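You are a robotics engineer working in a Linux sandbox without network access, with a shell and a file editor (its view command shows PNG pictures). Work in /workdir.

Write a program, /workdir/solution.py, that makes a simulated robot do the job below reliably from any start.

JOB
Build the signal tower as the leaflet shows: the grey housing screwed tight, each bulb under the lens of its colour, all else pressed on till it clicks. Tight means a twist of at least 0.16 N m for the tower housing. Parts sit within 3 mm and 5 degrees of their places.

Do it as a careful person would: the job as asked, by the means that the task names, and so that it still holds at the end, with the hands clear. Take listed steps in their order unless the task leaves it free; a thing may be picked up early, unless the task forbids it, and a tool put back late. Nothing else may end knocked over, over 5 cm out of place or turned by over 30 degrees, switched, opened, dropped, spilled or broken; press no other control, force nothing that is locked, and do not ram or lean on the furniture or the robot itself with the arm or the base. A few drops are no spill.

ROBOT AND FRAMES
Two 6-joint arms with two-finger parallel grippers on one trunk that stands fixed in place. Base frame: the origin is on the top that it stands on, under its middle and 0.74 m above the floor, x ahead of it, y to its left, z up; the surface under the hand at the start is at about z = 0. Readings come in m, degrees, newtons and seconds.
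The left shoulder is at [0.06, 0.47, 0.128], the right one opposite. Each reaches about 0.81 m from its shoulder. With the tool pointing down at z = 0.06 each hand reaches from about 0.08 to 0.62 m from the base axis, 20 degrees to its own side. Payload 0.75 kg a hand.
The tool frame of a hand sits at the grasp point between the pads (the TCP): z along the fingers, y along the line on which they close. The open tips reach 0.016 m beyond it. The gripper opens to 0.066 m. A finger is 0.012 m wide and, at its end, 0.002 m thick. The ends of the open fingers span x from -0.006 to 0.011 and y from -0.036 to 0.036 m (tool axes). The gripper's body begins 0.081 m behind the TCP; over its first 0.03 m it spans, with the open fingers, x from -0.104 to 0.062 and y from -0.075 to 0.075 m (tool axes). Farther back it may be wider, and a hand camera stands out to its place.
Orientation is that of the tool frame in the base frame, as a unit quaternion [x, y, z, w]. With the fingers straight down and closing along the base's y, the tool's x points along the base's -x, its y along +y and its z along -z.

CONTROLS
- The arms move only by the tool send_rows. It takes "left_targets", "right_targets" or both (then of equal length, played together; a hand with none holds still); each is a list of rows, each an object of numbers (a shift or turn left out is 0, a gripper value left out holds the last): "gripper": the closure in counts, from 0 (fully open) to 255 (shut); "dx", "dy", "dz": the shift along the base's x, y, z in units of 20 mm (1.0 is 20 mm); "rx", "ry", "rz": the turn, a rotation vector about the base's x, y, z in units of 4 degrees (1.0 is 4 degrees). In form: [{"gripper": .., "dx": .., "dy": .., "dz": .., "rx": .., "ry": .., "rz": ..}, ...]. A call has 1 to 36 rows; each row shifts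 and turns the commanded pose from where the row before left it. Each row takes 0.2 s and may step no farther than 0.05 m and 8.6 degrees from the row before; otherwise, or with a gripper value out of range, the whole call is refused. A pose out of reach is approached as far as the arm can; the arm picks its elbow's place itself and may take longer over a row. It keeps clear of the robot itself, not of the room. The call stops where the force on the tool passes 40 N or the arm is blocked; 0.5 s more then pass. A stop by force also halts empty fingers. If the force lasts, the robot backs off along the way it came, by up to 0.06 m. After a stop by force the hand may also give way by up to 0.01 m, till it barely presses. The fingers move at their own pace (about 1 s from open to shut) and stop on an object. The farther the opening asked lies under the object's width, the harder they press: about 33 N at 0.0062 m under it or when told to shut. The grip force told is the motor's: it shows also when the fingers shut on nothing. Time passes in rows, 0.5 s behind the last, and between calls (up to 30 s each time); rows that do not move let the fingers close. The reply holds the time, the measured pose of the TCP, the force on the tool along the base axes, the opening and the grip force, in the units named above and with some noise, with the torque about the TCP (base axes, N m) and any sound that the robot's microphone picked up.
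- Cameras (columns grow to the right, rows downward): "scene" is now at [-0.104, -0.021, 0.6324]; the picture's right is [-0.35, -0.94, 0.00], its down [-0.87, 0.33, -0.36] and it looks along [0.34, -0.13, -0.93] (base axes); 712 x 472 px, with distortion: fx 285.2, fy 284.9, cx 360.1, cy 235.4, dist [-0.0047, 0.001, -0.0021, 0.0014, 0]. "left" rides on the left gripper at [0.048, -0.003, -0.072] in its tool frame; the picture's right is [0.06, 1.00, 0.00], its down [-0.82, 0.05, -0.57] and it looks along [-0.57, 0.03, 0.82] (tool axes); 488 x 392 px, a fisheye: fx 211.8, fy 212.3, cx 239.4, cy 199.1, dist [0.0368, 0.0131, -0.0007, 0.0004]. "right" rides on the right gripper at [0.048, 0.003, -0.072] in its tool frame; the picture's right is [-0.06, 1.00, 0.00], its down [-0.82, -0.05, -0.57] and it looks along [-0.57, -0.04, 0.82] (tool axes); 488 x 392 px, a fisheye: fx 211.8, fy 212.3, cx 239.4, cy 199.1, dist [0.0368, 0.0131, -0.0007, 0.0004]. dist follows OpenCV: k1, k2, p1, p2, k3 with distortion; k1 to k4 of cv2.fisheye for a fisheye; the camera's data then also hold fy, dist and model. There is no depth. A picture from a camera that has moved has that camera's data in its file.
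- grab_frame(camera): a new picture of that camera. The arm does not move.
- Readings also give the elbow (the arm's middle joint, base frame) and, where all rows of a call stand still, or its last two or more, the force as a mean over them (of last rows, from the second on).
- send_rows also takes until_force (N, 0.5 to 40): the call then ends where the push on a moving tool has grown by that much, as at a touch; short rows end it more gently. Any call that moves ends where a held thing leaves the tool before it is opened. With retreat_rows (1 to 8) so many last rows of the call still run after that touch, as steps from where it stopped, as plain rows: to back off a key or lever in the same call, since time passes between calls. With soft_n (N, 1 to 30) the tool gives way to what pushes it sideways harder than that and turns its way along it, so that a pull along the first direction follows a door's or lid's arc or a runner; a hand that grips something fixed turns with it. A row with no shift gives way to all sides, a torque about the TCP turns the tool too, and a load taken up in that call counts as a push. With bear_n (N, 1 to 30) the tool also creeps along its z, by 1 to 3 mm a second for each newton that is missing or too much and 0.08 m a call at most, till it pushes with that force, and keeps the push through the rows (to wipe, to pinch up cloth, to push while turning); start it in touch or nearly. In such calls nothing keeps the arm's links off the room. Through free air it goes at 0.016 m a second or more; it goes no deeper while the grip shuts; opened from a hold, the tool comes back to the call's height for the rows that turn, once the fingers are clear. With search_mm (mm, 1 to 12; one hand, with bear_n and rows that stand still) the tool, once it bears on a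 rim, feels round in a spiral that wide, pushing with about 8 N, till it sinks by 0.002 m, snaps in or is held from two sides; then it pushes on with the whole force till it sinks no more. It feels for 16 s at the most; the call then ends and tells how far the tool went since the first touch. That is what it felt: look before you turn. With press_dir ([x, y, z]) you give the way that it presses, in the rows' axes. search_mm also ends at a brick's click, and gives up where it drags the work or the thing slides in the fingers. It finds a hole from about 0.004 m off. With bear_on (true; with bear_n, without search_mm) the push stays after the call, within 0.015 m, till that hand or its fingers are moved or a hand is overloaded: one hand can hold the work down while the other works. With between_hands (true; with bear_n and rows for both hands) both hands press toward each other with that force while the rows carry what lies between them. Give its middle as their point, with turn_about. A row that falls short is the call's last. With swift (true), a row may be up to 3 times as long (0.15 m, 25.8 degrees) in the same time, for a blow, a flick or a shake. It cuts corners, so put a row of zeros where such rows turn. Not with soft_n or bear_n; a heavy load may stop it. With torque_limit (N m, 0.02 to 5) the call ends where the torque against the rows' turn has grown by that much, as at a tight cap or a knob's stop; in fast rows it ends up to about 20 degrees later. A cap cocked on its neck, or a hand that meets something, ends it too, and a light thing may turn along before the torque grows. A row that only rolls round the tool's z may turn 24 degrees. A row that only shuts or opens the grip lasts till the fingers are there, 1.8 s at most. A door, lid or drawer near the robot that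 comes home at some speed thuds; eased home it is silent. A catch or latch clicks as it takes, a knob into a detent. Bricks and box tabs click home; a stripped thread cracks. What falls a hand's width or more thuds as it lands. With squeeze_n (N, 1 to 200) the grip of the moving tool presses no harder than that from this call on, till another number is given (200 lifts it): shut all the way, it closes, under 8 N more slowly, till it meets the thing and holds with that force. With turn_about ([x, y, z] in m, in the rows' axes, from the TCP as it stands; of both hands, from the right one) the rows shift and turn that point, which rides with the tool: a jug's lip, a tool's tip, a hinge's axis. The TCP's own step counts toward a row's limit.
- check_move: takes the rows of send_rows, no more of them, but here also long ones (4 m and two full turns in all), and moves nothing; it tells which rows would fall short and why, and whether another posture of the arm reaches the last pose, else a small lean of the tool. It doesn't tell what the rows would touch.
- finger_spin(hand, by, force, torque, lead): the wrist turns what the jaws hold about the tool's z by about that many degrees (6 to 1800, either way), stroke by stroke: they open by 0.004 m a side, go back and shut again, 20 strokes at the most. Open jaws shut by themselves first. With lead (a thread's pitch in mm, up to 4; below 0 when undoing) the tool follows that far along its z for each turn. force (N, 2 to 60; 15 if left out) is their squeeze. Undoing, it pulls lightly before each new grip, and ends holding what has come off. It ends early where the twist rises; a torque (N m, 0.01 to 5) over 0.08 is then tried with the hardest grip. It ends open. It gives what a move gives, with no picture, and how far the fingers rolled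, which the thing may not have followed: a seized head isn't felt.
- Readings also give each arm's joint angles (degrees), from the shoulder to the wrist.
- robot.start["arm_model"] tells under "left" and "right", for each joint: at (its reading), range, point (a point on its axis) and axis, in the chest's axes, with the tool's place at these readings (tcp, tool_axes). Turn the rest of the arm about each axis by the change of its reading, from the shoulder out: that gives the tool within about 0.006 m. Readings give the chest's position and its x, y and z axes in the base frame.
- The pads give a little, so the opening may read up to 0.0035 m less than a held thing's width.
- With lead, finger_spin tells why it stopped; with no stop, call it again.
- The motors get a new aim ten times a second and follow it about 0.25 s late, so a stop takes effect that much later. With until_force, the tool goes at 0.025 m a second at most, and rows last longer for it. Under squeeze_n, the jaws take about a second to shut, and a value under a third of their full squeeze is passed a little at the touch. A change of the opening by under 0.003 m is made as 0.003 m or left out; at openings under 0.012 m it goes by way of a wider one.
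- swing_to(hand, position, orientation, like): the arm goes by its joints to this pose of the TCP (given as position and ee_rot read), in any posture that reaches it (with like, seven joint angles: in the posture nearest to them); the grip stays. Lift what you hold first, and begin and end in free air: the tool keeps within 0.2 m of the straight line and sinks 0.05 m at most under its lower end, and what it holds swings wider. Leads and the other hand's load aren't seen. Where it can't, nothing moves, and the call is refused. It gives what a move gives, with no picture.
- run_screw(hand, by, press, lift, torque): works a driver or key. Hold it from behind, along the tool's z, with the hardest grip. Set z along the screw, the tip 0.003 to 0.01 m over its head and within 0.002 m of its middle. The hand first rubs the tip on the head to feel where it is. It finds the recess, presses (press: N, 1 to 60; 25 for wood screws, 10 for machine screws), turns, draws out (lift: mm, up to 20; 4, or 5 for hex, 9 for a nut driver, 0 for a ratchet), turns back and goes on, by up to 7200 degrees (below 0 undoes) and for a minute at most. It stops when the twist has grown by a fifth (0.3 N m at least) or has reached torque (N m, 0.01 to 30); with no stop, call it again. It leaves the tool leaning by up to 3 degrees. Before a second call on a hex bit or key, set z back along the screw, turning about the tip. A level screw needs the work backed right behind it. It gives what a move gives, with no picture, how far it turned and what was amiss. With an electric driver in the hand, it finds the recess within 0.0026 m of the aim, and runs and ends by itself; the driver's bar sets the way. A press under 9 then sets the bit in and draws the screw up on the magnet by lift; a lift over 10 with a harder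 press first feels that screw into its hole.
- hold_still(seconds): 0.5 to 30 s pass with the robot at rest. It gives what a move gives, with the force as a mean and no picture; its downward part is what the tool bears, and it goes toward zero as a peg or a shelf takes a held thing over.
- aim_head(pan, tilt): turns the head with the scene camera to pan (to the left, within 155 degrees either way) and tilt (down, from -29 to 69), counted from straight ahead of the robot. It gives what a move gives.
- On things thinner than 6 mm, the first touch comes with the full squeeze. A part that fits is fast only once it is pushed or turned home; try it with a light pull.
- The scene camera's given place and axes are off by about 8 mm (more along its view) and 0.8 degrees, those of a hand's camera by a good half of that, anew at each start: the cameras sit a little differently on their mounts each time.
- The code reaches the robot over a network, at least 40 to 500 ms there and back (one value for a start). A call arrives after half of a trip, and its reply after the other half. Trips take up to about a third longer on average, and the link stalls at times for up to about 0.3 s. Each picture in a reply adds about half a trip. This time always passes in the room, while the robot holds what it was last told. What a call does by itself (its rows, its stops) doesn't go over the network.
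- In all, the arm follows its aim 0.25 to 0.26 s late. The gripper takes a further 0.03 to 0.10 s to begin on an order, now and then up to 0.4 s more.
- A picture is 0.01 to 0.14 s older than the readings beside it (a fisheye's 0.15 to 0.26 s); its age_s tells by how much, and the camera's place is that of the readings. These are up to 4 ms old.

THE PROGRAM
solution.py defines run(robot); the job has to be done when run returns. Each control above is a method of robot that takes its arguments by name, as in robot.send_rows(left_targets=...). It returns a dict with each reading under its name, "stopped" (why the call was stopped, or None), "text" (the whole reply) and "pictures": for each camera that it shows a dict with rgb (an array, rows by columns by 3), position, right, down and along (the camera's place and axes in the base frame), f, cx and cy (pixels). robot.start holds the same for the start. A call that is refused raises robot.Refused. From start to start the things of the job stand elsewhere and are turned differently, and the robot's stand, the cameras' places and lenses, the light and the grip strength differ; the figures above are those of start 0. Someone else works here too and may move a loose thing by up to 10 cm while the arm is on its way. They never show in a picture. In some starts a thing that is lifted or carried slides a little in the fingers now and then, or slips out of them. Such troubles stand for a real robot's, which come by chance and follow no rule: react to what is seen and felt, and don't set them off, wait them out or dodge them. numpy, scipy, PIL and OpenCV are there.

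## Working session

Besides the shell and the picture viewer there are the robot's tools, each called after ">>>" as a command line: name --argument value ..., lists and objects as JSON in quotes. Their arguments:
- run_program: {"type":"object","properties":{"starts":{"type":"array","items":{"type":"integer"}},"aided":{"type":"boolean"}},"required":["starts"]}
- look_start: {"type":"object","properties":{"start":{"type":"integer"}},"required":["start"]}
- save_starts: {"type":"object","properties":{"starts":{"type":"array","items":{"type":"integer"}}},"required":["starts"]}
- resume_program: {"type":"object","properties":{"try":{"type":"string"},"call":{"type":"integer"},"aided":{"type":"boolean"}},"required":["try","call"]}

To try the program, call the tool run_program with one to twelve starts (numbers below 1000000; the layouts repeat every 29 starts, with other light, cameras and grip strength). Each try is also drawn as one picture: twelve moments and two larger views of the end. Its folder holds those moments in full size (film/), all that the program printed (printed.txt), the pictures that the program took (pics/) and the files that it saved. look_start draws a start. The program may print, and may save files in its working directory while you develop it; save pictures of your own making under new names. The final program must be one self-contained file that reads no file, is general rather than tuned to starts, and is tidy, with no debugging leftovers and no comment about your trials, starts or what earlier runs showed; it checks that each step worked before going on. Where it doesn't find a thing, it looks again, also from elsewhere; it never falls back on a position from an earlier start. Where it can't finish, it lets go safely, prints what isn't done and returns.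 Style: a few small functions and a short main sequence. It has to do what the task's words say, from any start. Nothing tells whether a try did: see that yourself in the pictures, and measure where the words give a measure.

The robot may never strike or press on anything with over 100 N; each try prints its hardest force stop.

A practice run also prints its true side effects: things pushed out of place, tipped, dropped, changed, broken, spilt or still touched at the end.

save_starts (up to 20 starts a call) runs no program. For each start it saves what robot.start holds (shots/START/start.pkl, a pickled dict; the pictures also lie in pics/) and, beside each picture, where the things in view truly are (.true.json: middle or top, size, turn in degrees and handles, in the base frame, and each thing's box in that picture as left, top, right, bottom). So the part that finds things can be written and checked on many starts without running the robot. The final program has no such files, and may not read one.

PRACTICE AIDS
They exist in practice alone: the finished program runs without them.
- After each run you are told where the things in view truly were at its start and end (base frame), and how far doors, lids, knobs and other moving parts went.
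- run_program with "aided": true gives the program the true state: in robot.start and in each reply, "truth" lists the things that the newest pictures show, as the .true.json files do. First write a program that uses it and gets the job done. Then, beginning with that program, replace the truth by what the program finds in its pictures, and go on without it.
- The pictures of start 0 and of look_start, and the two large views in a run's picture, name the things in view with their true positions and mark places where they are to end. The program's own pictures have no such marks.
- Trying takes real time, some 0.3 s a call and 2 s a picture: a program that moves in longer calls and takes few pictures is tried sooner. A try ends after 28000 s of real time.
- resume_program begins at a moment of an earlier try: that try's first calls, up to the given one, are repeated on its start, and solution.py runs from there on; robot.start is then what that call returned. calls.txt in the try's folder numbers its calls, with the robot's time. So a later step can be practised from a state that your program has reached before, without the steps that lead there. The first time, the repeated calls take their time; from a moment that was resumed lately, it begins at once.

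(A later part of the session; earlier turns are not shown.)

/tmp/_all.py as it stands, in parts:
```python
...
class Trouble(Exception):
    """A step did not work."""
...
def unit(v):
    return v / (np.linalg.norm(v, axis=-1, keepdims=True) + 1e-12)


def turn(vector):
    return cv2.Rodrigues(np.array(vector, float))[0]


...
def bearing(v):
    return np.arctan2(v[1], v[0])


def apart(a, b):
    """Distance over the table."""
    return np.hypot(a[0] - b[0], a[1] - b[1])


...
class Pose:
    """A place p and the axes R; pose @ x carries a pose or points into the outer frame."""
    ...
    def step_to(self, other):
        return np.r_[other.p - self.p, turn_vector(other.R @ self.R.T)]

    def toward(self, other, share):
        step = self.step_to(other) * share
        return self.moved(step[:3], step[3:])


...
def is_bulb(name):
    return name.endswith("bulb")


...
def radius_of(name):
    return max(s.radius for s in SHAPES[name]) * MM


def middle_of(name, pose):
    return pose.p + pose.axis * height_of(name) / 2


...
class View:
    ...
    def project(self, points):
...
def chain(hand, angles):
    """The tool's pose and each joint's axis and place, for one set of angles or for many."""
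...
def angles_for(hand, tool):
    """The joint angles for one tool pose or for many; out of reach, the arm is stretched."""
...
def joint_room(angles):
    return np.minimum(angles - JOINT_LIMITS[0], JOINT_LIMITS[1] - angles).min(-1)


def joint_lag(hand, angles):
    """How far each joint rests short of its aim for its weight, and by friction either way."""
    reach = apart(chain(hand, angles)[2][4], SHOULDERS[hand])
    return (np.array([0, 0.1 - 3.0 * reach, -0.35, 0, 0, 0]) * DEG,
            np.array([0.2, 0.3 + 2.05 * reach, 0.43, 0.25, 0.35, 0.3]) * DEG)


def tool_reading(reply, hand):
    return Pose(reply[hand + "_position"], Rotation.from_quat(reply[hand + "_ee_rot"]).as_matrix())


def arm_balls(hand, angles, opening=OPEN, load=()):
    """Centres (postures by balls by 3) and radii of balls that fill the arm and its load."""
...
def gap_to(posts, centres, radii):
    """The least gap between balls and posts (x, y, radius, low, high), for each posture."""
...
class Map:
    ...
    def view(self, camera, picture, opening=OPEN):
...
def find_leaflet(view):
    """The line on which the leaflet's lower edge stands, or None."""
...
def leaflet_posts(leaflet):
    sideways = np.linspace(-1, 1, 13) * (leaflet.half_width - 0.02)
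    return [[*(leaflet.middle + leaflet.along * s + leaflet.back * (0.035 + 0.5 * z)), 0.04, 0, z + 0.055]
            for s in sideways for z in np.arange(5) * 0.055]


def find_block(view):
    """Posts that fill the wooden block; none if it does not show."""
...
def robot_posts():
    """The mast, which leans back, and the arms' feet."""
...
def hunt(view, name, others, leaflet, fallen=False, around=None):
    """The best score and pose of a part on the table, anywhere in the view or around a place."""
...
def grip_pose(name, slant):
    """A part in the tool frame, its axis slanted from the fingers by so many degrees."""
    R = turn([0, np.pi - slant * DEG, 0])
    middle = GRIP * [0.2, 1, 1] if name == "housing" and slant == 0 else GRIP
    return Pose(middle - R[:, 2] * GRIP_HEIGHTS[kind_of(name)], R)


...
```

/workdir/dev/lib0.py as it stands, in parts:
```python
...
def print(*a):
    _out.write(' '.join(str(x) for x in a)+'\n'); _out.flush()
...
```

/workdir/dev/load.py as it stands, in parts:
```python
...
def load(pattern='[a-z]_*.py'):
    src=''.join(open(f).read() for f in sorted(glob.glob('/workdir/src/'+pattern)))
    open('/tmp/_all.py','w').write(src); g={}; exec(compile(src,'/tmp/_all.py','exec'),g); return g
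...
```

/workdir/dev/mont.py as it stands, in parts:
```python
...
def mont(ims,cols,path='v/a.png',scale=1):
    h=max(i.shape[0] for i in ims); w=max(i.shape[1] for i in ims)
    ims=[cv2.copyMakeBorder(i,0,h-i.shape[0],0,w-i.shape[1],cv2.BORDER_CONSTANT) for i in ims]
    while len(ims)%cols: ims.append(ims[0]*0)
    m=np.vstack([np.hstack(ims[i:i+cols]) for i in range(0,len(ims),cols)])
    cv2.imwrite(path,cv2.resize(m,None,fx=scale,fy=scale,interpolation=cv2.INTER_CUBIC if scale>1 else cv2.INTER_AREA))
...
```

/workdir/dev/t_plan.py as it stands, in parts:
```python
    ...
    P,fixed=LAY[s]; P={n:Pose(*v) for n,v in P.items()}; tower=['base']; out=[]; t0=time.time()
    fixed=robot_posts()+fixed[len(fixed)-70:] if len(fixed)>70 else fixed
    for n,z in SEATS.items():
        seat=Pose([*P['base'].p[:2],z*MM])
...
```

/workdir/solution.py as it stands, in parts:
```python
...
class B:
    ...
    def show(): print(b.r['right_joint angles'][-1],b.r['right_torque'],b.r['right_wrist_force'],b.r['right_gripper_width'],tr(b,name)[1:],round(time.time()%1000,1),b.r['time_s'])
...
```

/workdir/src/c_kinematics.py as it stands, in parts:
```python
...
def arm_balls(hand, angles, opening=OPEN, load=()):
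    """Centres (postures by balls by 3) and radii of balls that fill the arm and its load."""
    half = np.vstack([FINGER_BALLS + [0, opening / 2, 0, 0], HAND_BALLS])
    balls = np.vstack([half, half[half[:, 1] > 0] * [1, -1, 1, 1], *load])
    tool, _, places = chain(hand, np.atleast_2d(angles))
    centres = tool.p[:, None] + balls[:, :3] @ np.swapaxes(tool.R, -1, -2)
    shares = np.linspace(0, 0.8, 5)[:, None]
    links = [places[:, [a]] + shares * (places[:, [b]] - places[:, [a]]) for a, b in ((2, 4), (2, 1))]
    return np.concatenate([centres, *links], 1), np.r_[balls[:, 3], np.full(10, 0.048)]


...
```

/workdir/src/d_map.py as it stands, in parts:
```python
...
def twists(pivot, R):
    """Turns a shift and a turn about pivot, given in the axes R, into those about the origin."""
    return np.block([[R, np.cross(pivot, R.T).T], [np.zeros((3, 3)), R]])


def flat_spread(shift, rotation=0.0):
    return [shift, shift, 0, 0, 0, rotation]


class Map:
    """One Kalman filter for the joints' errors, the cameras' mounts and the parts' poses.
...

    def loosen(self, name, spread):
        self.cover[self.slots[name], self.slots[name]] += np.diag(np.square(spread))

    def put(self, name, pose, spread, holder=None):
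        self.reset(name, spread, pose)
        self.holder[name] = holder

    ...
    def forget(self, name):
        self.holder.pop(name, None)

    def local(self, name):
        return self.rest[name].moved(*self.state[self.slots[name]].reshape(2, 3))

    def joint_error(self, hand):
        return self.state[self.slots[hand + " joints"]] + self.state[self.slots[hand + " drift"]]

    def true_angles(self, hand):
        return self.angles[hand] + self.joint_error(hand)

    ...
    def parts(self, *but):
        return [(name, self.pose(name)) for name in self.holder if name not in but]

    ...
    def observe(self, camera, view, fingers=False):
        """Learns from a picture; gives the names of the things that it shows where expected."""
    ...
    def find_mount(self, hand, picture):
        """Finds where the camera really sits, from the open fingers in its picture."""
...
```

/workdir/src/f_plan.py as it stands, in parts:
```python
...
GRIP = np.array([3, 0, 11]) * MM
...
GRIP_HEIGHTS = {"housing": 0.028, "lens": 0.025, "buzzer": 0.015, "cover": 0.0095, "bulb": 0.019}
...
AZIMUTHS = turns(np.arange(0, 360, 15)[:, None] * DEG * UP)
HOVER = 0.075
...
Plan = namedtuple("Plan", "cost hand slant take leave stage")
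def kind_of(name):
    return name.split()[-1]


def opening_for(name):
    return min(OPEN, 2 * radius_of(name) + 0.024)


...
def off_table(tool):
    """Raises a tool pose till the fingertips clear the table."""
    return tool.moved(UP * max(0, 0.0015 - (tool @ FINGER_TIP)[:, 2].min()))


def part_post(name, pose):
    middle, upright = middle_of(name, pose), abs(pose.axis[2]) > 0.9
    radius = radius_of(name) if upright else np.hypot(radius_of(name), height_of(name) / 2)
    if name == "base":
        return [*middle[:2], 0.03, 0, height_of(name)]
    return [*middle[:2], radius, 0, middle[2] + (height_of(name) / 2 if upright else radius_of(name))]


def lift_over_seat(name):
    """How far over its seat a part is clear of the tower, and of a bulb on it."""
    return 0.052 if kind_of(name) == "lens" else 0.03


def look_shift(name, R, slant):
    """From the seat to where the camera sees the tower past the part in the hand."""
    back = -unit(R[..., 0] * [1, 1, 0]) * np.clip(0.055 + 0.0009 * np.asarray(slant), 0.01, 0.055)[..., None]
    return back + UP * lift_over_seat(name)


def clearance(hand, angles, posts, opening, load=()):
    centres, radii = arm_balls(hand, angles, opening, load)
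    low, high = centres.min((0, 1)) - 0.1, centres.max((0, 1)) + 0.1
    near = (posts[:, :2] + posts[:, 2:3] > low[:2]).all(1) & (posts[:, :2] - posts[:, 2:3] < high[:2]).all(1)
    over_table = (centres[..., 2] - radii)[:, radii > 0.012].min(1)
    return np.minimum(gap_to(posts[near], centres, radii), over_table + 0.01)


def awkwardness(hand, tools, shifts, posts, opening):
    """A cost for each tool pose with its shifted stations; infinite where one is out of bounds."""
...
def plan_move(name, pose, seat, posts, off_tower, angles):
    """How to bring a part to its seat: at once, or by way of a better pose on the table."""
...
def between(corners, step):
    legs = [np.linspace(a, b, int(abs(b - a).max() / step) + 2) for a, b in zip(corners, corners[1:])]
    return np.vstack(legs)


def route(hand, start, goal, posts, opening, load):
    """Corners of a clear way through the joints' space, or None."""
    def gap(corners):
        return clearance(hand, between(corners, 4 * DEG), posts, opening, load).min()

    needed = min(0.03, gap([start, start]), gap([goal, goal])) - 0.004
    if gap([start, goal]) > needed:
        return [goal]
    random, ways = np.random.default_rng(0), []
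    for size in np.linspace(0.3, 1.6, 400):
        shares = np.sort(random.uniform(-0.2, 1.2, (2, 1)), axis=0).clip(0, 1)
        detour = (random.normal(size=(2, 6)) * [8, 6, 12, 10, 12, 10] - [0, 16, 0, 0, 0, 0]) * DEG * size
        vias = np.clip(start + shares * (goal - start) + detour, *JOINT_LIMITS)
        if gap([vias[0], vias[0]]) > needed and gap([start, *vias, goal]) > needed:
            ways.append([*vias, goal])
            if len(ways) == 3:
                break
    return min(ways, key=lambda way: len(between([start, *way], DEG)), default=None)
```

View /workdir/start0/pics/000_scene.png

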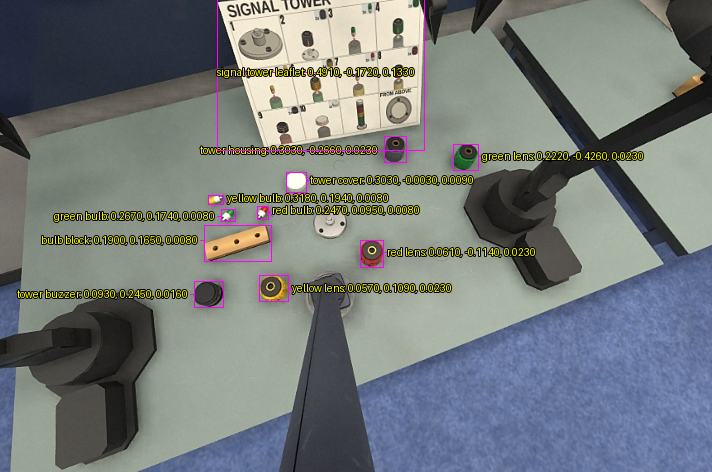

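```bash
cd /workdir; cat > /tmp/dbg.py <<'E'
import sys; sys.path.insert(0,'dev'); from load import *
import numpy as np
g=load('[a-f]_*.py'); globals().update(g)
LAY=pickle.load(open('dev/layouts.pkl','rb'))
P,fixed=LAY[1]; P={n:Pose(*v) for n,v in P.items()}
print(len(fixed),len(robot_posts()))
n='green lens'; print(P[n].p)
tool=P[n]@grip_pose(n,0).inv
for hand in SHOULDERS:
    q=angles_for(hand,tool); print(hand,np.round(q/DEG), joint_room(q)/DEG, chain(hand,q)[0].p-tool.p)
    c,r=arm_balls(hand,q)
    for post in np.array(fixed):
        gp=[gap_to(post[None],c[:,[k]],r[k])[0] for k in range(len(r))]
        if min(gp)<0.01: print(np.round(post,3),np.argmin(gp),len(r),min(gp))
    print((c[0,:,2]-r)[r>0.012].min())
E
python3 /tmp/dbg.py
```

```text
87 17
[ 0.347 -0.272  0.   ]
left [-69.  71.  11.  -0.  98. -69.] -12.690067525979789 [-0.07142425  0.18274757 -0.02659938]
[0.06  0.47  0.085 0.    0.17 ] 36 37 -0.048
0.025400623582336516
right [ 34.  10. 117.   0.  54.  34.] 33.327208267114955 [-1.11022302e-16 -5.55111512e-17 -1.11022302e-16]
[ 0.06  -0.47   0.085  0.     0.17 ] 36 37 -0.03286036062240601
0.051999999999999894
```

```bash
cd /workdir; python3 - <<'E'
import re
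s=open('src/c_kinematics.py').read()
s=s.replace("""    shares = np.linspace(0, 0.8, 5)[:, None]
    links = [places[:, [a]] + shares * (places[:, [b]] - places[:, [a]]) for a, b in ((2, 4), (2, 1))]
    return np.concatenate([centres, *links], 1), np.r_[balls[:, 3], np.full(10, 0.048)]""",
"""    forearm = places[:, [2]] + np.linspace(0, 0.8, 5)[:, None] * (places[:, [4]] - places[:, [2]])
    return np.concatenate([centres, forearm], 1), np.r_[balls[:, 3], np.full(5, 0.048)]""")
open('src/c_kinematics.py','w').write(s)
s=open('dev/t_plan.py').read()
s=s.replace("    fixed=robot_posts()+fixed[len(fixed)-70:] if len(fixed)>70 else fixed\n","    fixed=robot_posts()+fixed[17:]\n")
open('dev/t_plan.py','w').write(s)
E
time python3 dev/t_plan.py "range(29)"
```

```text
0 [ 0.17 -0.05] r0 l-52 r30 l-52 l-15 l-58 r-15 l15 r-15 0s
1 [ 0.27 -0.  ] r0 l58 r0 l58 l-15 l52 r-15 l30 r15 0s
2 [0.12 0.1 ] l0 l90>l58 l0 r58 l-15 l90>l58 l-15 l15 r30 1s
3 [ 0.27 -0.  ] l0 l-70>l-52 r-15 l58 r-15 l-58 r-15 l-15 r15 0s
4 [0.22 0.05] l0 r90>l58 l0 l58 l0 l45 l-15 l15 r15 1s
5 [0.17 0.1 ] r-15>l0 l58 l0 l90>l58 l-15 l-52 l-15 l0 l-30 0s
6 [0.22 0.15] l0 l70>l58 r30 l90>l58 l15 l58 l-15 l0 l0 1s
7 [0.27 0.  ] r0 l-90>r-58 r0 l-58 l15 l-128>r-52 r-15 l-15 r15 1s
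8 [ 0.07 -0.05] **housing FAIL** l58 r15 r128>r-58 l30 l58 r0 l15 r15 1s
9 [ 0.22 -0.05] r0 l128>l-58 r0 r58 l-15 r128>r-52 r-15 r0 r-15 1s
10 [ 0.27 -0.  ] r-15>r0 r58 r-15 r58 l-15 r-90>r58 l-15 l-15 r15 0s
11 [0.22 0.05] l0 l-70>r58 r-15 l90>l58 l0 l90>l58 l15 l0 r15 1s
12 [0.17 0.05] r0 l90>l58 r-15 **yellow bulb FAIL** l0 l-58 l0 l30 r15 1s
13 [0.22 0.15] l0 l58 r30 l90>r-52 l-15 l58 l-15 l0 r-45 0s
14 [0.17 0.1 ] l0 l70>l58 r15 **yellow bulb FAIL** l0 l-52 l0 l15 r30 1s
15 [0.12 0.05] l0 l-128>r-52 r0 l-90>r58 r-15 **red bulb FAIL** l-15 l0 r15 1s
16 [0.17 0.  ] l0 l90>l58 r-15 l58 r0 l90>l-52 r-15 l15 l-15 1s
17 [0.22 0.05] r0 r-90>l52 r-15 l-52 l0 l-58 l0 l0 r15 0s
18 [0.22 0.15] l0 l58 r30 l128>r-52 l15 l90>r-58 l-15 l0 l0 1s
19 [0.27 0.1 ] l0 l-52 r-30 l-52 l0 **red bulb FAIL** l-30 l15 r30 0s
20 [ 0.17 -0.1 ] r0 l-52 r-15 l90>l-52 l15 r90>l58 r-15 r-15 r15 1s
21 [0.17 0.01] r0 l-58 r0 l-58 l0 l-52 r-15 l-15 r-15 0s
22 [0.17 0.15] l0 l58 l-30 l128>r-52 l15 l90>l58 l-15 l0 l0 1s
23 [0.27 0.1 ] l0 l-90>r58 l15 l-58 l0 l58 r30 l0 r30 0s
24 [0.27 0.1 ] r0>l0 l-52 r15 l-90>r-52 l-15 l58 l0 l0 l-15 0s
25 [0.17 0.1 ] r0>l0 l58 l0 l90>l58 l0 l58 l0 l0 r30 1s
26 [0.12 0.1 ] r15>r0 l-58 r-30 **yellow bulb FAIL** l0 l-58 l-15 l15 r30 0s
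27 [0.12 0.05] r0 l-45 r0 l58 l0 r58 l0 l15 r15 0s
28 [0.27 0.1 ] r0>l0 l58 r30 l-128>r-52 l30 l90>l58 l0 l-15 r30 1s
real	0m16.797s
user	0m14.286s
sys	0m1.378s
```

```bash
cd /workdir; cat > /tmp/leaf.py <<'E'
import sys; sys.path.insert(0,'dev'); from load import *; from mont import mont
import numpy as np,cv2
ims=[]
for s in range(0,29):
    st=pickle.load(open(f'shots/{s}/start.pkl','rb'))
    T={t['name']:t for t in json.load(open(f'shots/{s}/pics/000_scene.true.json'))['things']}
    t=T.get('signal tower leaflet')
    if not t: continue
    b=t['box'] if 'box' in t else [v for k,v in t.items() if 'box' in k][0]
    im=st['pictures']['scene']['rgb'][:,:,::-1][max(0,int(b[1])):int(b[3]),max(0,int(b[0])):int(b[2])]
    ims.append(cv2.resize(im,(300,210),interpolation=cv2.INTER_CUBIC))
mont(ims[:24],6)
E
python3 /tmp/leaf.py
```

```text
(no output)
```

View /workdir/v/a.png

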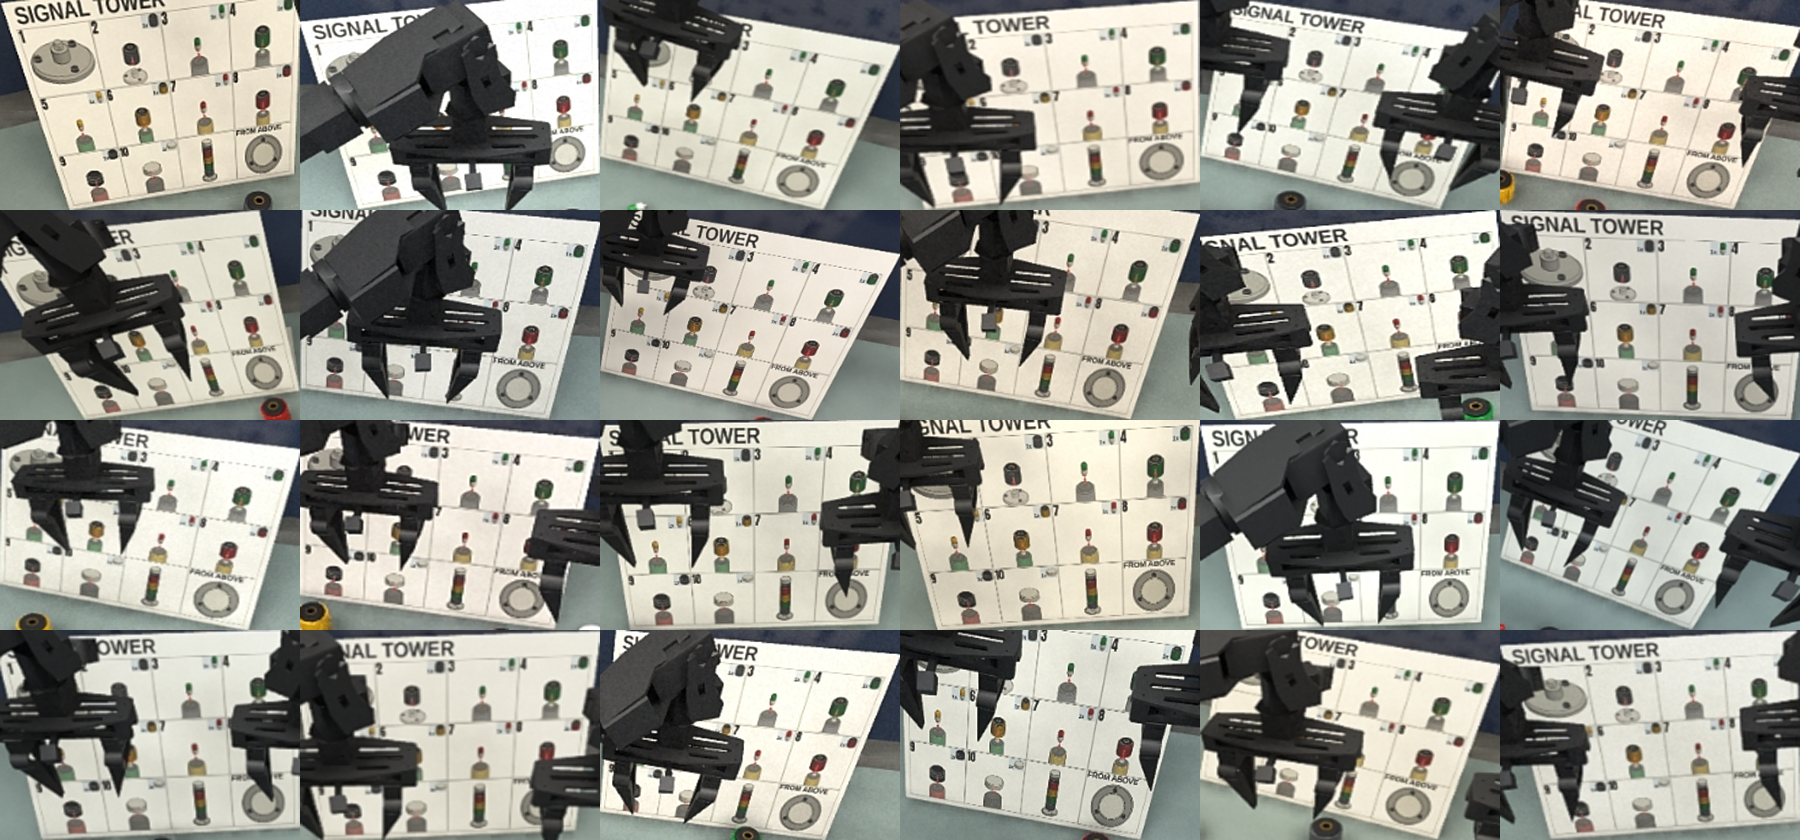

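```bash
cd /workdir; cat > /tmp/dbg.py <<'E'
import sys; sys.path.insert(0,'dev'); from load import *; from mont import mont
import numpy as np,cv2
g=load('[a-f]_*.py'); globals().update(g)
LAY=pickle.load(open('dev/layouts.pkl','rb'))
ims=[]
for s,n in [(8,'housing'),(12,'yellow bulb'),(14,'yellow bulb'),(15,'red bulb'),(19,'red bulb'),(26,'yellow bulb')]:
    P,fixed=LAY[s]; P={k:Pose(*v) for k,v in P.items()}
    print(s,n,np.round(middle_of(n,P[n]),3),round(bearing(P[n].axis)/DEG))
    st=pickle.load(open(f'shots/{s}/start.pkl','rb')); v=Map(st).view('scene',st['pictures']['scene'])
    u=v.project(middle_of(n,P[n]) if s!=8 else P['base'].p).astype(int)
    im=cv2.copyMakeBorder(st['pictures']['scene']['rgb'][:,:,::-1],100,100,100,100,cv2.BORDER_CONSTANT)[u[1]+20:u[1]+180,u[0]+20:u[0]+180]
    ims.append(cv2.resize(im,None,fx=2.5,fy=2.5,interpolation=cv2.INTER_CUBIC))
mont(ims,3)
E
python3 /tmp/dbg.py
```

```text
8 housing [ 0.145 -0.189  0.023] 0
12 yellow bulb [0.139 0.338 0.008] -72
14 yellow bulb [0.274 0.255 0.008] 24
15 red bulb [0.024 0.084 0.008] -144
19 red bulb [0.209 0.218 0.008] -48
26 yellow bulb [0.281 0.139 0.008] -168
```

View /workdir/v/a.png

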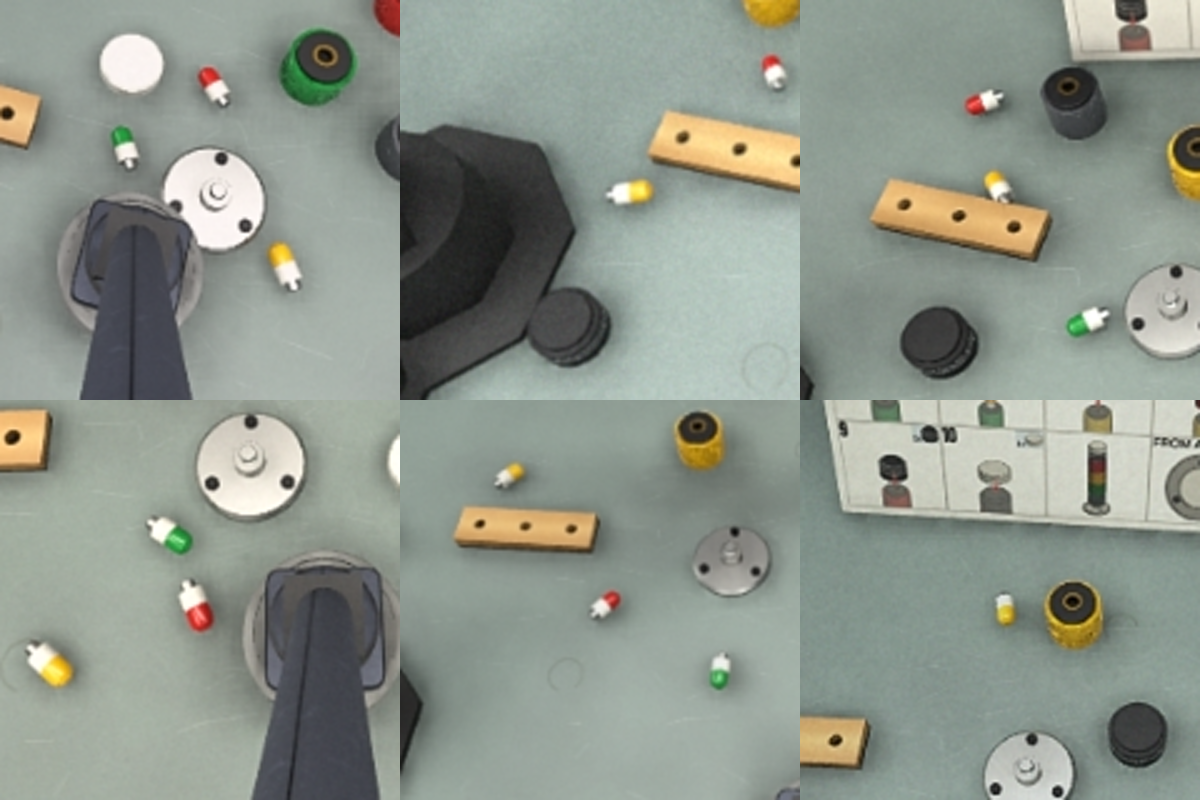

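```bash
cd /workdir; python3 - <<'E'
s=open('src/d_map.py').read()
s=s.replace('''    def loosen(self, name, spread):
        self.cover[self.slots[name], self.slots[name]] += np.diag(np.square(spread))
''','''    def loosen(self, name, spread, pivot=None):
        """Allows for shifts, and for turns about the thing's origin or about pivot."""
        moves = np.diag(spread)
        if pivot is not None:
            moves = twists(pivot - self.local(name).p, np.eye(3)) @ moves
        self.cover[self.slots[name], self.slots[name]] += moves @ moves.T
''')
open('src/d_map.py','w').write(s)

s=open('src/f_plan.py').read()
a=s.index('def route(')
s=s[:a]+'''def route(hand, start, goal, posts, opening, load):
    """Corners of a clear way through the joints' space, or None."""
    def clear(corners):
        path = between(corners, 4 * DEG)
        from_ends = abs(path[:, None] - [start, goal]).max(-1)
        needed = np.minimum(0.026, (at_ends - 0.004 + 0.03 * from_ends).min(-1))
        return (clearance(hand, path, posts, opening, load) > needed).all()

    at_ends = clearance(hand, np.array([start, goal]), posts, opening, load)
    if clear([start, goal]):
        return [start, goal]
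    random, ways = np.random.default_rng(0), []
    for size in np.linspace(0.3, 1.8, 500):
        shares = np.sort(random.uniform(-0.2, 1.2, (2, 1)), axis=0).clip(0, 1)
        detour = (random.normal(size=(2, 6)) * [8, 6, 12, 10, 12, 10] - [0, 16, 0, 0, 0, 0]) * DEG * size
        vias = np.clip(start + shares * (goal - start) + detour, *JOINT_LIMITS)
        if clear([vias[0], vias[0]]) and clear([vias[1], vias[1]]) and clear([start, *vias, goal]):
            ways.append([start, *vias, goal])
            if len(ways) == 3:
                break
    return min(ways, key=lambda way: len(between(way, DEG)), default=None)


def viewpoints(hand, target, posts, count):
    """Tool poses, unlike each other, from which the hand's camera sees target."""
    R = np.concatenate([AZIMUTHS @ turn([0, np.pi + lean * DEG, 0]) for lean in (-35, -15, 5, 25)])
    tools = Pose(target - R @ [0.02, 0, 0.16], R)
    cost, angles = awkwardness(hand, tools, [0, UP * -0.03], posts, OPEN)
    chosen = []
    while len(chosen) < count and np.isfinite(cost.min()):
        best = cost.argmin()
        chosen.append(Pose(tools.p[best], R[best]))
        cost += 2 * np.exp(-np.linalg.norm(angles - angles[best], axis=1) ** 2)
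    return chosen
'''
open('src/f_plan.py','w').write(s)
E
cat > src/g_arm.py <<'E'


# ---------------------------------------------------------------- moving an arm

ROW_KEYS = ("dx", "dy", "dz", "rx", "ry", "rz")
ROW_UNITS = np.array([0.02] * 3 + [4 * DEG] * 3)


def rows_for(step, most=8.4 * DEG):
    count = int(max(np.linalg.norm(step[:3]) / 0.048, np.linalg.norm(step[3:]) / most)) + 1
    return [dict(zip(ROW_KEYS, (step / count / ROW_UNITS).tolist())) for _ in range(count)]


def paced(hand, path, stride):
    """Joint angles along a fine path, a row apart, closer together at both ends."""
    tools = chain(hand, path)[0]
    turned = Rotation.from_matrix(tools.R[1:] @ np.swapaxes(tools.R[:-1], 1, 2)).magnitude()
    rows = np.maximum(np.linalg.norm(np.diff(tools.p, axis=0), axis=1) / stride, turned / (7.8 * DEG))
    rows = np.r_[0, np.cumsum(rows + 1e-9)]
    marks = [rows[-1]]
    if rows[-1] > 1.2:
        marks = [*np.linspace(0.5, rows[-1] - 0.6, int(rows[-1] - 1.1) + 2), rows[-1] - 0.15, rows[-1]]
    elif rows[-1] > 0.15:
        marks = [0.75 * rows[-1], rows[-1]]
    return np.array([np.interp(marks, rows, joint) for joint in path.T]).T


class Arm:
    """Drives one arm to true poses, making up for the map's joint errors, its sag and friction."""

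    def __init__(self, robot, world, hand):
        self.robot, self.world, self.hand, self.reply = robot, world, hand, robot.start
        self.trim = np.zeros((2, 6))
        self.sounds = ""
        self.resync()

    def reading(self, name):
        return np.array(self.reply[f"{self.hand}_{name}"])

    @property
    def tool(self):
        return self.world.tool(self.hand)

    @property
    def angles(self):
        return self.world.true_angles(self.hand)

    @property
    def opening(self):
        return float(self.reading("gripper_width"))

    def resync(self):
        angles = self.world.angles[self.hand]
        self.command = chain(self.hand, angles + joint_lag(self.hand, angles)[0])[0]

    def send(self, rows, **options):
        """Plays rows; gives why they were stopped, if they were."""
        for first in range(0, len(rows), 36):
            self.reply = self.robot.send_rows(**{self.hand + "_targets": rows[first:first + 36]}, **options)
            self.world.angles[self.hand] = angles_for(self.hand, tool_reading(self.reply, self.hand))
            self.sounds += self.reply["text"]
            if self.reply["stopped"]:
                self.resync()
                return self.reply["stopped"]
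        return None

    def rows_to(self, aims, most=8.4 * DEG):
        """Rows that carry the command through the given joint aims."""
        rows = []
        for aim in aims:
            pose = chain(self.hand, aim - self.world.joint_error(self.hand))[0]
            rows += rows_for(self.command.step_to(pose), most)
            self.command = pose
        return rows

    def aim(self, angles, way=0):
        """The aim that brings the joints to these angles, each moving that way (-1 to 1)."""
        sag, friction = joint_lag(self.hand, angles)
        return angles + sag + way * (friction + np.where(way > 0, *self.trim))

    def line_to(self, tool):
        poses = [self.tool.toward(tool, share) for share in np.linspace(0, 1, 12)]
        return angles_for(self.hand, Pose([pose.p for pose in poses], [pose.R for pose in poses]))

    def aims_along(self, paths, stride):
        steps = np.vstack([self.angles, *(paced(self.hand, path, stride) for path in paths)])
        ways = np.clip(np.diff(steps, axis=0) / (0.01 * DEG), -1, 1)
        return [self.aim(angles, way) for angles, way in zip(steps[1:], ways)], ways[-1]

    def follow(self, paths, opening=None, stride=0.034):
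        """Moves along paths in free air and leaves the joints at ease."""
        goal = paths[-1][-1]
        aims, way = self.aims_along(paths, stride)
        rows = self.rows_to([*aims, aims[-1], self.aim(goal)])
        if opening is not None:
            rows[0]["gripper"] = 255 * (1 - opening / OPEN)
        stopped = self.send(rows)
        short = goal - self.angles
        if stopped or abs(short).max() > 2.5 * DEG:
            self.resync()
            raise Trouble(stopped or f"the {self.hand} arm fell short")
        for side, moved in enumerate([way == 1, way == -1]):
            self.trim[side] = np.clip(self.trim[side] + 0.5 * moved * way * short, -0.3 * DEG, 0.3 * DEG)

    def move(self, tool, opening=None):
        self.follow([self.line_to(tool)], opening, 0.02)

    def settle(self, tool, within=0.6 * MM):
        for _ in range(4):
            miss = self.tool.step_to(tool)
            if np.linalg.norm(miss[:3]) < within and np.linalg.norm(miss[3:]) < 0.6 * DEG:
                return
            self.move(tool)

    def rise(self, height, opening=None):
        self.move(self.tool.moved(UP * height), opening)

    def grip(self, opening, squeeze=200):
        return self.send([{"gripper": 255 * (1 - opening / OPEN)}], squeeze_n=squeeze)
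E
cat > src/h_bench.py <<'E'


# ---------------------------------------------------------------- the robot at its bench

PARK = np.array([0, -25, 110, 0, 95, 0]) * DEG
SEARCH_ORDER = ["green lens", "yellow lens", "red lens", "housing", "buzzer", "cover", "base",
                "green bulb", "yellow bulb", "red bulb"]
HEAD_AIMS = [(0, 65), (50, 65), (-50, 65)]


class Bench:
    """The two arms, the cameras, and what they have found out about the table."""

    def __init__(self, robot):
        self.robot, self.world = robot, Map(robot.start)
        self.arms = {hand: Arm(robot, self.world, hand) for hand in SHOULDERS}
        self.tower, self.block = ["base"], []
        self.leaflet = find_leaflet(self.world.view("scene", robot.start["pictures"]["scene"]))

    def other(self, arm):
        return next(other for other in self.arms.values() if other is not arm)

    def held_by(self, arm):
        return [name for name, holder in self.world.holder.items() if holder == arm.hand]

    def posts(self, arm, *but):
        """All that this arm has to keep clear of, with the other arm parked."""
        posts = robot_posts() + self.block + (leaflet_posts(self.leaflet) if self.leaflet else [])
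        posts += [part_post(name, pose) for name, pose in self.world.parts(*but, *self.held_by(arm))]
        centres, radii = arm_balls(self.other(arm).hand, PARK)
        return np.array(posts + [[x, y, r, z - r, z + r] for (x, y, z), r in zip(centres[0], radii)])

    def go(self, arm, goal, opening=None):
        load = [[*middle_of(name, self.world.local(name)), 1.1 * radius_of(name) + 0.005]
                for name in self.held_by(arm)]
        corners = route(arm.hand, arm.angles, goal, self.posts(arm), max(arm.opening, opening or 0), load)
        if corners is None:
            raise Trouble(f"there is no clear way for the {arm.hand} arm")
        arm.follow([np.linspace(a, b, 40) for a, b in zip(corners, corners[1:])], opening)

    def park(self, *arms):
        for arm in arms:
            if abs(arm.angles - PARK).max() > 8 * DEG:
                self.go(arm, PARK)

    def travel(self, arm, tool, opening=None):
        self.park(self.other(arm))
        self.go(arm, angles_for(arm.hand, tool), opening)

    def look(self, arm=None):
        """Takes a picture with a hand's or the head's camera; gives how well each part matches."""
        camera = arm.hand if arm else "scene"
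        picture = self.robot.grab_frame(camera=camera)["pictures"][camera]
        self.view = self.world.view(camera, picture, arm.opening if arm else OPEN)
        return self.world.observe(camera, self.view, bool(arm) and arm.opening > OPEN - 0.0005)

    def pick_out(self, name, fallen=False):
        """Hunts for a part in the newest picture, and puts it on the map."""
        score, pose = hunt(self.view, name, self.world.parts(name), self.leaflet, fallen)
        if score > 0.6:
            turnable = name == "base" or abs(pose.axis[2]) < 0.7
            self.world.put(name, pose, flat_spread(0.03, 0.3 * turnable))
        return score > 0.6

    def look_over_table(self, names, fallen=False):
        """Looks for parts with the head's camera; gives those that it does not show."""
        seen = self.look()
        missing = [name for name in names if seen.get(name, 0) < 0.6 and not self.pick_out(name, fallen)]
        self.world.observe("scene", self.view)
        return missing

    def find(self, names, fallen=False):
        """Finds parts on the table, with the head first and then with the hands."""
        self.park(*self.arms.values())
        for pan, tilt in HEAD_AIMS:
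            self.robot.aim_head(pan=pan, tilt=tilt)
            names = self.look_over_table(names, fallen)
            if pan == 0:
                self.leaflet = find_leaflet(self.view) or self.leaflet
                self.block = find_block(self.view) or self.block
            if not names:
                return
        for arm in self.arms.values():
            side = np.sign(SHOULDERS[arm.hand][1])
            for x, y in [(0.3, 0.3), (0.3, 0.05), (0.1, 0.2), (0.35, 0.5)]:
                for tool in viewpoints(arm.hand, np.array([x, y * side, 0.05]), self.posts(arm), 1):
                    self.travel(arm, tool, OPEN)
                    self.look(arm)
                    names = [name for name in names if not self.pick_out(name, fallen)]
                if not names:
                    return
        raise Trouble(f"the {names[0]} is nowhere to be seen")

    def survey(self):
        """Finds all parts and calibrates both arms on them."""
        for hand in self.arms:
            self.world.find_mount(hand, self.robot.start["pictures"][hand])
        self.find(SEARCH_ORDER)
        for arm in self.arms.values():
            places = np.array([pose.p for _, pose in self.world.parts()])
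            own = places[np.argsort(apart(places.T, SHOULDERS[arm.hand]))[:5]]
            for target, count in ((own.mean(0), 2), (self.world.pose("base").p, 2)):
                for tool in viewpoints(arm.hand, target, self.posts(arm), count):
                    self.travel(arm, tool, OPEN)
                    self.look(arm)
        self.find(SEARCH_ORDER)

    def seat(self, name):
        return Pose([*self.world.pose("base").p[:2], SEATS[name]])

    def plan(self, name):
        arms = self.arms.items()
        plan = plan_move(name, self.world.pose(name), self.seat(name),
                         {hand: self.posts(arm, name) for hand, arm in arms},
                         {hand: self.posts(arm, name, *self.tower) for hand, arm in arms},
                         {hand: arm.angles for hand, arm in arms})
        if plan.hand is None:
            raise Trouble(f"no hand can get at the {name}")
        return plan
E
cat > src/i_job.py <<'E'


# ---------------------------------------------------------------- handling the parts

# The height of each part's foot in the finished tower, in the order of the leaflet.
SEATS = {"housing": 0.022, "green bulb": 0.0603, "green lens": 0.062, "yellow bulb": 0.1003,
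         "yellow lens": 0.102, "red bulb": 0.1403, "red lens": 0.142, "buzzer": 0.182, "cover": 0.208}
GRASP_SPREAD = [0.7 * MM, 0.3 * MM, 0.7 * MM, 0.7 * DEG, 1.5 * DEG, 0.7 * DEG]
SLIP_SPREAD = [0.5 * MM, 0, 0.5 * MM, 0, 1.5 * DEG, 0]
ENGAGEMENT = 0.0075


def spot(bench, arm, name, spread):
    """Looks at a part on the table, which has to be about where it was."""
    world = bench.world
    before = world.pose(name)
    world.loosen(name, flat_spread(spread, 30 * spread * (abs(before.axis[2]) < 0.7)))
    if bench.look(arm).get(name, 0) < 0.65:
        if not bench.pick_out(name, fallen=True):
            world.forget(name)
        world.observe(arm.hand, bench.view)
        raise Trouble(f"the {name} is not where it was")


def between_pads(held):
    """Closing jaws centre a part and square it to their faces."""
    axis = unit(held.axis * [1, 0, 1])
    return Pose(held.p * [1, 0, 1], turn(np.cross(held.axis, axis)) @ held.R)


def check_hold(bench, arm, name):
    """Sees how the part sits in the fingers now."""
    bench.world.loosen(name, SLIP_SPREAD, GRIP)
    for _ in range(2):
        if abs(arm.opening - 2 * radius_of(name)) > 0.006:
            break
        if bench.look(arm).get(name, 0) > 0.6:
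            return
        bench.world.loosen(name, 8 * np.array(SLIP_SPREAD), GRIP)
    raise Trouble(f"the {name} is not in the fingers as it should be")


def fetch(bench, name, plan):
    arm, world = bench.arms[plan.hand], bench.world
    grasp = world.pose(name).inv @ plan.take
    bench.travel(arm, plan.take.moved(UP * HOVER), opening_for(name))
    for height, spread, within in ((0.012, 0.005, 0.003), (0, 0.001, 0.0007)):
        spot(bench, arm, name, spread)
        take = off_table(world.pose(name) @ grasp)
        if height:
            arm.settle(take.moved(UP * HOVER), 0.006)
        arm.settle(take.moved(UP * height), within)
    spot(bench, arm, name, 0.0003)
    held = between_pads(arm.tool.inv @ world.pose(name))
    arm.grip(0)
    world.put(name, held, np.zeros(6), arm.hand)
    world.loosen(name, GRASP_SPREAD, GRIP)
    arm.rise(HOVER)
    check_hold(bench, arm, name)


def tool_for(bench, name, place, like):
    """The tool pose, turned about like another, that puts the held part at place."""
    held = bench.world.local(name)
    axis = like.R @ held.axis
    R = turn(unit(np.cross(axis, place.axis)) * np.arccos(min(1, axis @ place.axis))) @ like.R
    return Pose(place.p - R @ held.p, R)


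def let_go(bench, arm, name):
    pose = bench.world.pose(name)
    arm.grip(opening_for(name))
    bench.world.put(name, pose, [0.002] * 3 + [2 * DEG] * 3)


def set_down(bench, name, plan):
    arm = bench.arms[plan.hand]
    bench.travel(arm, plan.leave.moved(UP * HOVER))
    check_hold(bench, arm, name)
    arm.settle(tool_for(bench, name, plan.stage, plan.leave).moved(UP * 0.012), 0.003)
    check_hold(bench, arm, name)
    arm.settle(off_table(tool_for(bench, name, plan.stage, plan.leave)), 0.001)
    let_go(bench, arm, name)
    bench.world.put(name, plan.stage, flat_spread(0.003, 0.1 * is_bulb(name)))
    arm.rise(HOVER)
    spot(bench, arm, name, 0.003)


def line_up(bench, name, plan):
    """Brings the held part to just over its seat."""
    def over_seat(shift):
        return tool_for(bench, name, bench.seat(name), plan.leave).moved(shift)

    arm = bench.arms[plan.hand]
    bench.travel(arm, over_seat(look_shift(name, plan.leave.R, plan.slant) + UP * 0.03))
    arm.move(over_seat(look_shift(name, plan.leave.R, plan.slant)))
    check_hold(bench, arm, name)
    arm.move(over_seat(UP * lift_over_seat(name)))
    arm.settle(over_seat(UP * (ENGAGEMENT + 0.005)), 0.002)
    bench.look(arm)
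    arm.settle(over_seat(UP * (ENGAGEMENT + 0.002)), 0.0004)
    return over_seat(0)
E
cat > dev/tail.py <<'E'


# ================================================================ DEV TAIL
import pickle, os, time, sys, traceback
np.set_printoptions(precision=1, suppress=True, linewidth=200)
_out = None
def say(*a):
    global _out
    _out = _out or open('out.txt', 'w')
    print(*a, file=_out, flush=True)
def tname(n): return 'tower ' + n if n in ('housing', 'buzzer', 'cover') else n
def freeze(o):
    if isinstance(o, Pose): return ('__P', o.p.copy(), o.R.copy())
    if isinstance(o, Leaflet): return ('__L', *o)
    if isinstance(o, Plan): return ('__N', *map(freeze, o))
    if isinstance(o, dict): return {k: freeze(v) for k, v in o.items() if k not in ('robot', 'view', 'world', 'arms', 'pictures')}
    if isinstance(o, np.ndarray): return o.copy()
    if isinstance(o, list): return list(o)
    return o
def thaw(o):
    if isinstance(o, tuple) and o and isinstance(o[0], str):
        if o[0] == '__P': return Pose(*o[1:])
        if o[0] == '__L': return Leaflet(*o[1:])
        if o[0] == '__N': return Plan(*map(thaw, o[1:]))
    if isinstance(o, dict): return {k: thaw(v) for k, v in o.items()}
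    return o
class Spy:
    def __init__(s, robot):
        s.r, s.start, s.Refused, s.n, s.t, s.truth = robot, robot.start, robot.Refused, 0, 0, {}
    def __getattr__(s, name):
        def call(**kw):
            r = getattr(s.r, name)(**kw); s.n += 1; s.t = r.get('time_s', s.t); s.last = r
            if r.get('truth'):
                tr = r['truth']; tr = tr['things'] if isinstance(tr, dict) else tr
                s.truth = {t['name']: t for t in tr}
            extra = [l for l in r['text'].splitlines() if any(w in l.lower() for w in ('sound', 'click', 'thud', 'crack', 'heard', 'micro', 'felt', 'search', 'sank'))]
            if name == 'send_rows':
                h = 'left' if 'left_targets' in kw else 'right'
                opt = {k: v for k, v in kw.items() if 'targets' not in k and v != 200}
                say(f"  #{s.n} t{s.t:.0f} {h[0]} {len(kw[h + '_targets'])}r {sys._getframe(2).f_code.co_name}", opt or '', 'F', np.array(r[h + '_wrist_force']), 'Tz %.2f' % r[h + '_torque'][2], 'w %.1f' % (r[h + '_gripper_width'] * 1e3), r['stopped'] or '', *extra)
            elif extra: say('  #', s.n, name, *extra)
            return r
        return call
def state_of(b):
    return dict(bench=freeze(vars(b)), world=freeze(vars(b.world)), arms={h: freeze(vars(a)) for h, a in b.arms.items()}, n=b.robot.n)
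def checkpoint(b, tag, **more):
    pickle.dump(dict(state_of(b), more=freeze(more)), open(f'ck_{tag}.pkl'.replace(' ', '_'), 'wb'))
    say(f'== checkpoint {tag} call {b.robot.n} t {b.robot.t:.0f} real {time.time() - _t0:.0f}')
def restore(robot, path):
    d = thaw(pickle.load(open(path, 'rb')))
    b = Bench.__new__(Bench); vars(b).update(d['bench']); b.robot = robot; robot.n = d['n']
    b.world = Map.__new__(Map); vars(b.world).update(d['world']); b.arms = {}
    for h, v in d['arms'].items():
        a = b.arms[h] = Arm.__new__(Arm); vars(a).update(v); a.robot, a.world = robot, b.world
    return b, d['more']
_look = Bench.look
def look(self, arm=None):
    before = state_of(self); c0 = time.process_time()
    seen = _look(self, arm); w = self.world; cam = arm.hand if arm else 'scene'
    pickle.dump(dict(before, camera=cam, picture=self.robot.last['pictures'][cam], after=freeze(vars(w)), truth=self.robot.truth), open(f'look_{self.robot.n:03d}.pkl', 'wb'))
    def short(n): return ''.join(x[0] for x in n.split()) if ' ' in n else n[:3]
    def err(n):
        t = self.robot.truth.get(tname(n))
        if not t or n not in w.holder or not (w.holder[n] or n == FOCUS[0] or n == self.tower[-1]): return ''
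        p = w.pose(n); return str((middle_of(n, p) - t['centre']) * 1e3) + 'tilt %.1f/%.1f' % (np.arccos(min(1, p.axis[2])) / DEG, t.get('tilt', -1))
    say(f"  #{self.robot.n} LOOK {cam} {time.process_time() - c0:.1f}s", *(f'{short(n)}:{s:.2f}{err(n)}' for n, s in seen.items()),
        *(f'| held {short(n)} {(w.local(n) @ (UP * GRIP_HEIGHTS[kind_of(n)])) * 1e3} sl {np.arctan2(w.local(n).axis[0], -w.local(n).axis[2]) / DEG:.1f} y {w.local(n).axis[1] / DEG:.1f}' for n in (self.held_by(arm) if arm else [])))
    return seen
Bench.look = look
_follow = Arm.follow
def follow(self, paths, *a, **k):
    try: _follow(self, paths, *a, **k)
    finally:
        g = paths[-1][-1]; m = chain(self.hand, g)[0].step_to(self.tool)
        say('      miss', m[:3] * 1e3, 'dq', np.round((self.angles - g) / DEG * 100).astype(int), 'q', np.round(g / DEG).astype(int))
Arm.follow = follow
_plan = Bench.plan
def plan(self, name):
    FOCUS[0] = name; c0 = time.process_time(); p = _plan(self, name)
    say(f'PLAN {name} at', self.world.pose(name).p * 1e3, p.hand, p.slant, 'cost %.1f' % p.cost, p.stage and p.stage.p * 1e3, f'{time.process_time() - c0:.1f}s'); return p
Bench.plan = plan
FOCUS = [None]; _t0 = time.time()
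def show_map(b):
    for h in b.arms: say(h, 'joint err', b.world.joint_error(h) / DEG, 'mount', b.world.state[b.world.slots[h]][:3] * 1e3)
    say('base', b.world.pose('base').p * 1e3, 'leaflet', b.leaflet and b.leaflet.middle * 1e3)
E
cat > dev/x1.py <<'E'
def push_test(bench, name, plan, seat_tool):
    arm = bench.arms[plan.hand]
    aims, way = arm.aims_along([arm.line_to(seat_tool)], 0.004)
    arm.send(arm.rows_to(aims))
    say('   at', seat_tool.step_to(arm.tool)[:3] * 1e3)
    for k in range(8):
        arm.sounds = ''
        arm.command = arm.command.moved(-UP * 0.0015)
        st = arm.send([{'dz': -0.075}, {}])
        say('   at', seat_tool.step_to(arm.tool)[:3] * 1e3, seat_tool.step_to(arm.tool)[3:] / DEG)
        if 'lick' in arm.sounds: say(arm.reply['text'])
        if st or arm.reading('wrist_force')[2] > 30 or 'lick' in arm.sounds: break
    bench.look(arm)
    arm.send(arm.rows_to([arm.aim(arm.angles)]))

def run(robot):
    b = Bench(Spy(robot))
    b.survey(); show_map(b); checkpoint(b, 'survey')
    # practice on a lens that stands on the table
    w = b.world
    host = 'red lens'
    for name, z in (('green bulb', 0.0383), ('green lens', 0.040), ('buzzer', 0.080), ('cover', 0.106)):
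        Bench.seat = lambda self, n: Pose([*w.pose(host).p[:2], z])
        b.tower = b.tower if host in b.tower else [host]
        p = b.plan(name)
        fetch(b, name, p)
        if p.stage:
            set_down(b, name, p); p = b.plan(name); fetch(b, name, p)
        st = line_up(b, name, p); checkpoint(b, name, plan=p)
        push_test(b, name, p, st)
        arm = b.arms[p.hand]
        let_go(b, arm, name); b.tower.append(name)
        arm.rise(0.05); b.look(arm)
    show_map(b)
E
cat > mk.sh <<'E'
#!/bin/bash
cd /workdir; cat src/[a-z]_*.py "$@" > solution.py; python3 -m py_compile solution.py && wc -l solution.py
E
chmod +x mk.sh; ./mk.sh dev/tail.py dev/x1.py
```

```text
1484 solution.py
```

>>> run_program --starts '[1]' --aided true

```text
start 1: the program crashed; ended at 124 s after 64 calls; force stops 0; side effects: tower green bulb is still touched; picture: runs/014_start1/film.png
truly, at the start (base frame, m): tower housing middle [0.307, -0.358, 0.023], turned 57.0 degrees; green bulb middle [0.379, 0.028, 0.008], turned -168.0 degrees; green lens middle [0.347, -0.272, 0.023], turned -76.0 degrees; yellow bulb middle [0.403, 0.08, 0.008], turned 3.0 degrees; yellow lens middle [0.156, 0.113, 0.023], turned 47.0 degrees; red bulb middle [0.367, -0.038, 0.008], turned -122.0 degrees; red lens middle [0.402, -0.134, 0.023], turned 13.0 degrees; tower buzzer middle [0.189, 0.35, 0.016], turned 162.0 degrees; tower cover middle [0.295, -0.125, 0.009], turned -71.0 degrees; bulb block middle [0.29, 0.215, 0.008], turned -90.0 degrees; signal tower leaflet middle [0.605, 0.022, 0.133], turned -80.0 degrees
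truly, at the end (base frame, m): tower housing middle [0.307, -0.358, 0.023], turned 57.0 degrees; green bulb middle [0.412, -0.143, 0.081], turned 110.0 degrees; green lens middle [0.347, -0.272, 0.023], turned -76.0 degrees; yellow lens middle [0.156, 0.113, 0.023], turned 47.0 degrees; red bulb middle [0.367, -0.038, 0.008], turned -122.0 degrees; red lens middle [0.402, -0.134, 0.023], turned 13.0 degrees; tower buzzer middle [0.189, 0.35, 0.016], turned 162.0 degrees; tower cover middle [0.295, -0.125, 0.009], turned -71.0 degrees; signal tower leaflet middle [0.605, 0.022, 0.133], turned -80.0 degrees; bulb block middle [0.29, 0.215, 0.008], turned -90.0 degrees
Traceback (most recent call last):
  File "solution.py", line 1479, in run
    st = line_up(b, name, p); checkpoint(b, name, plan=p)
  File "solution.py", line 1360, in line_up
    check_hold(bench, arm, name)
    ~~~~~~~~~~^^^^^^^^^^^^^^^^^^
  File "solution.py", line 1303, in check_hold
    raise Trouble(f"the {name} is not in the fingers as it should be")
<run_path>.Trouble: the green bulb is not in the fingers as it should be
```

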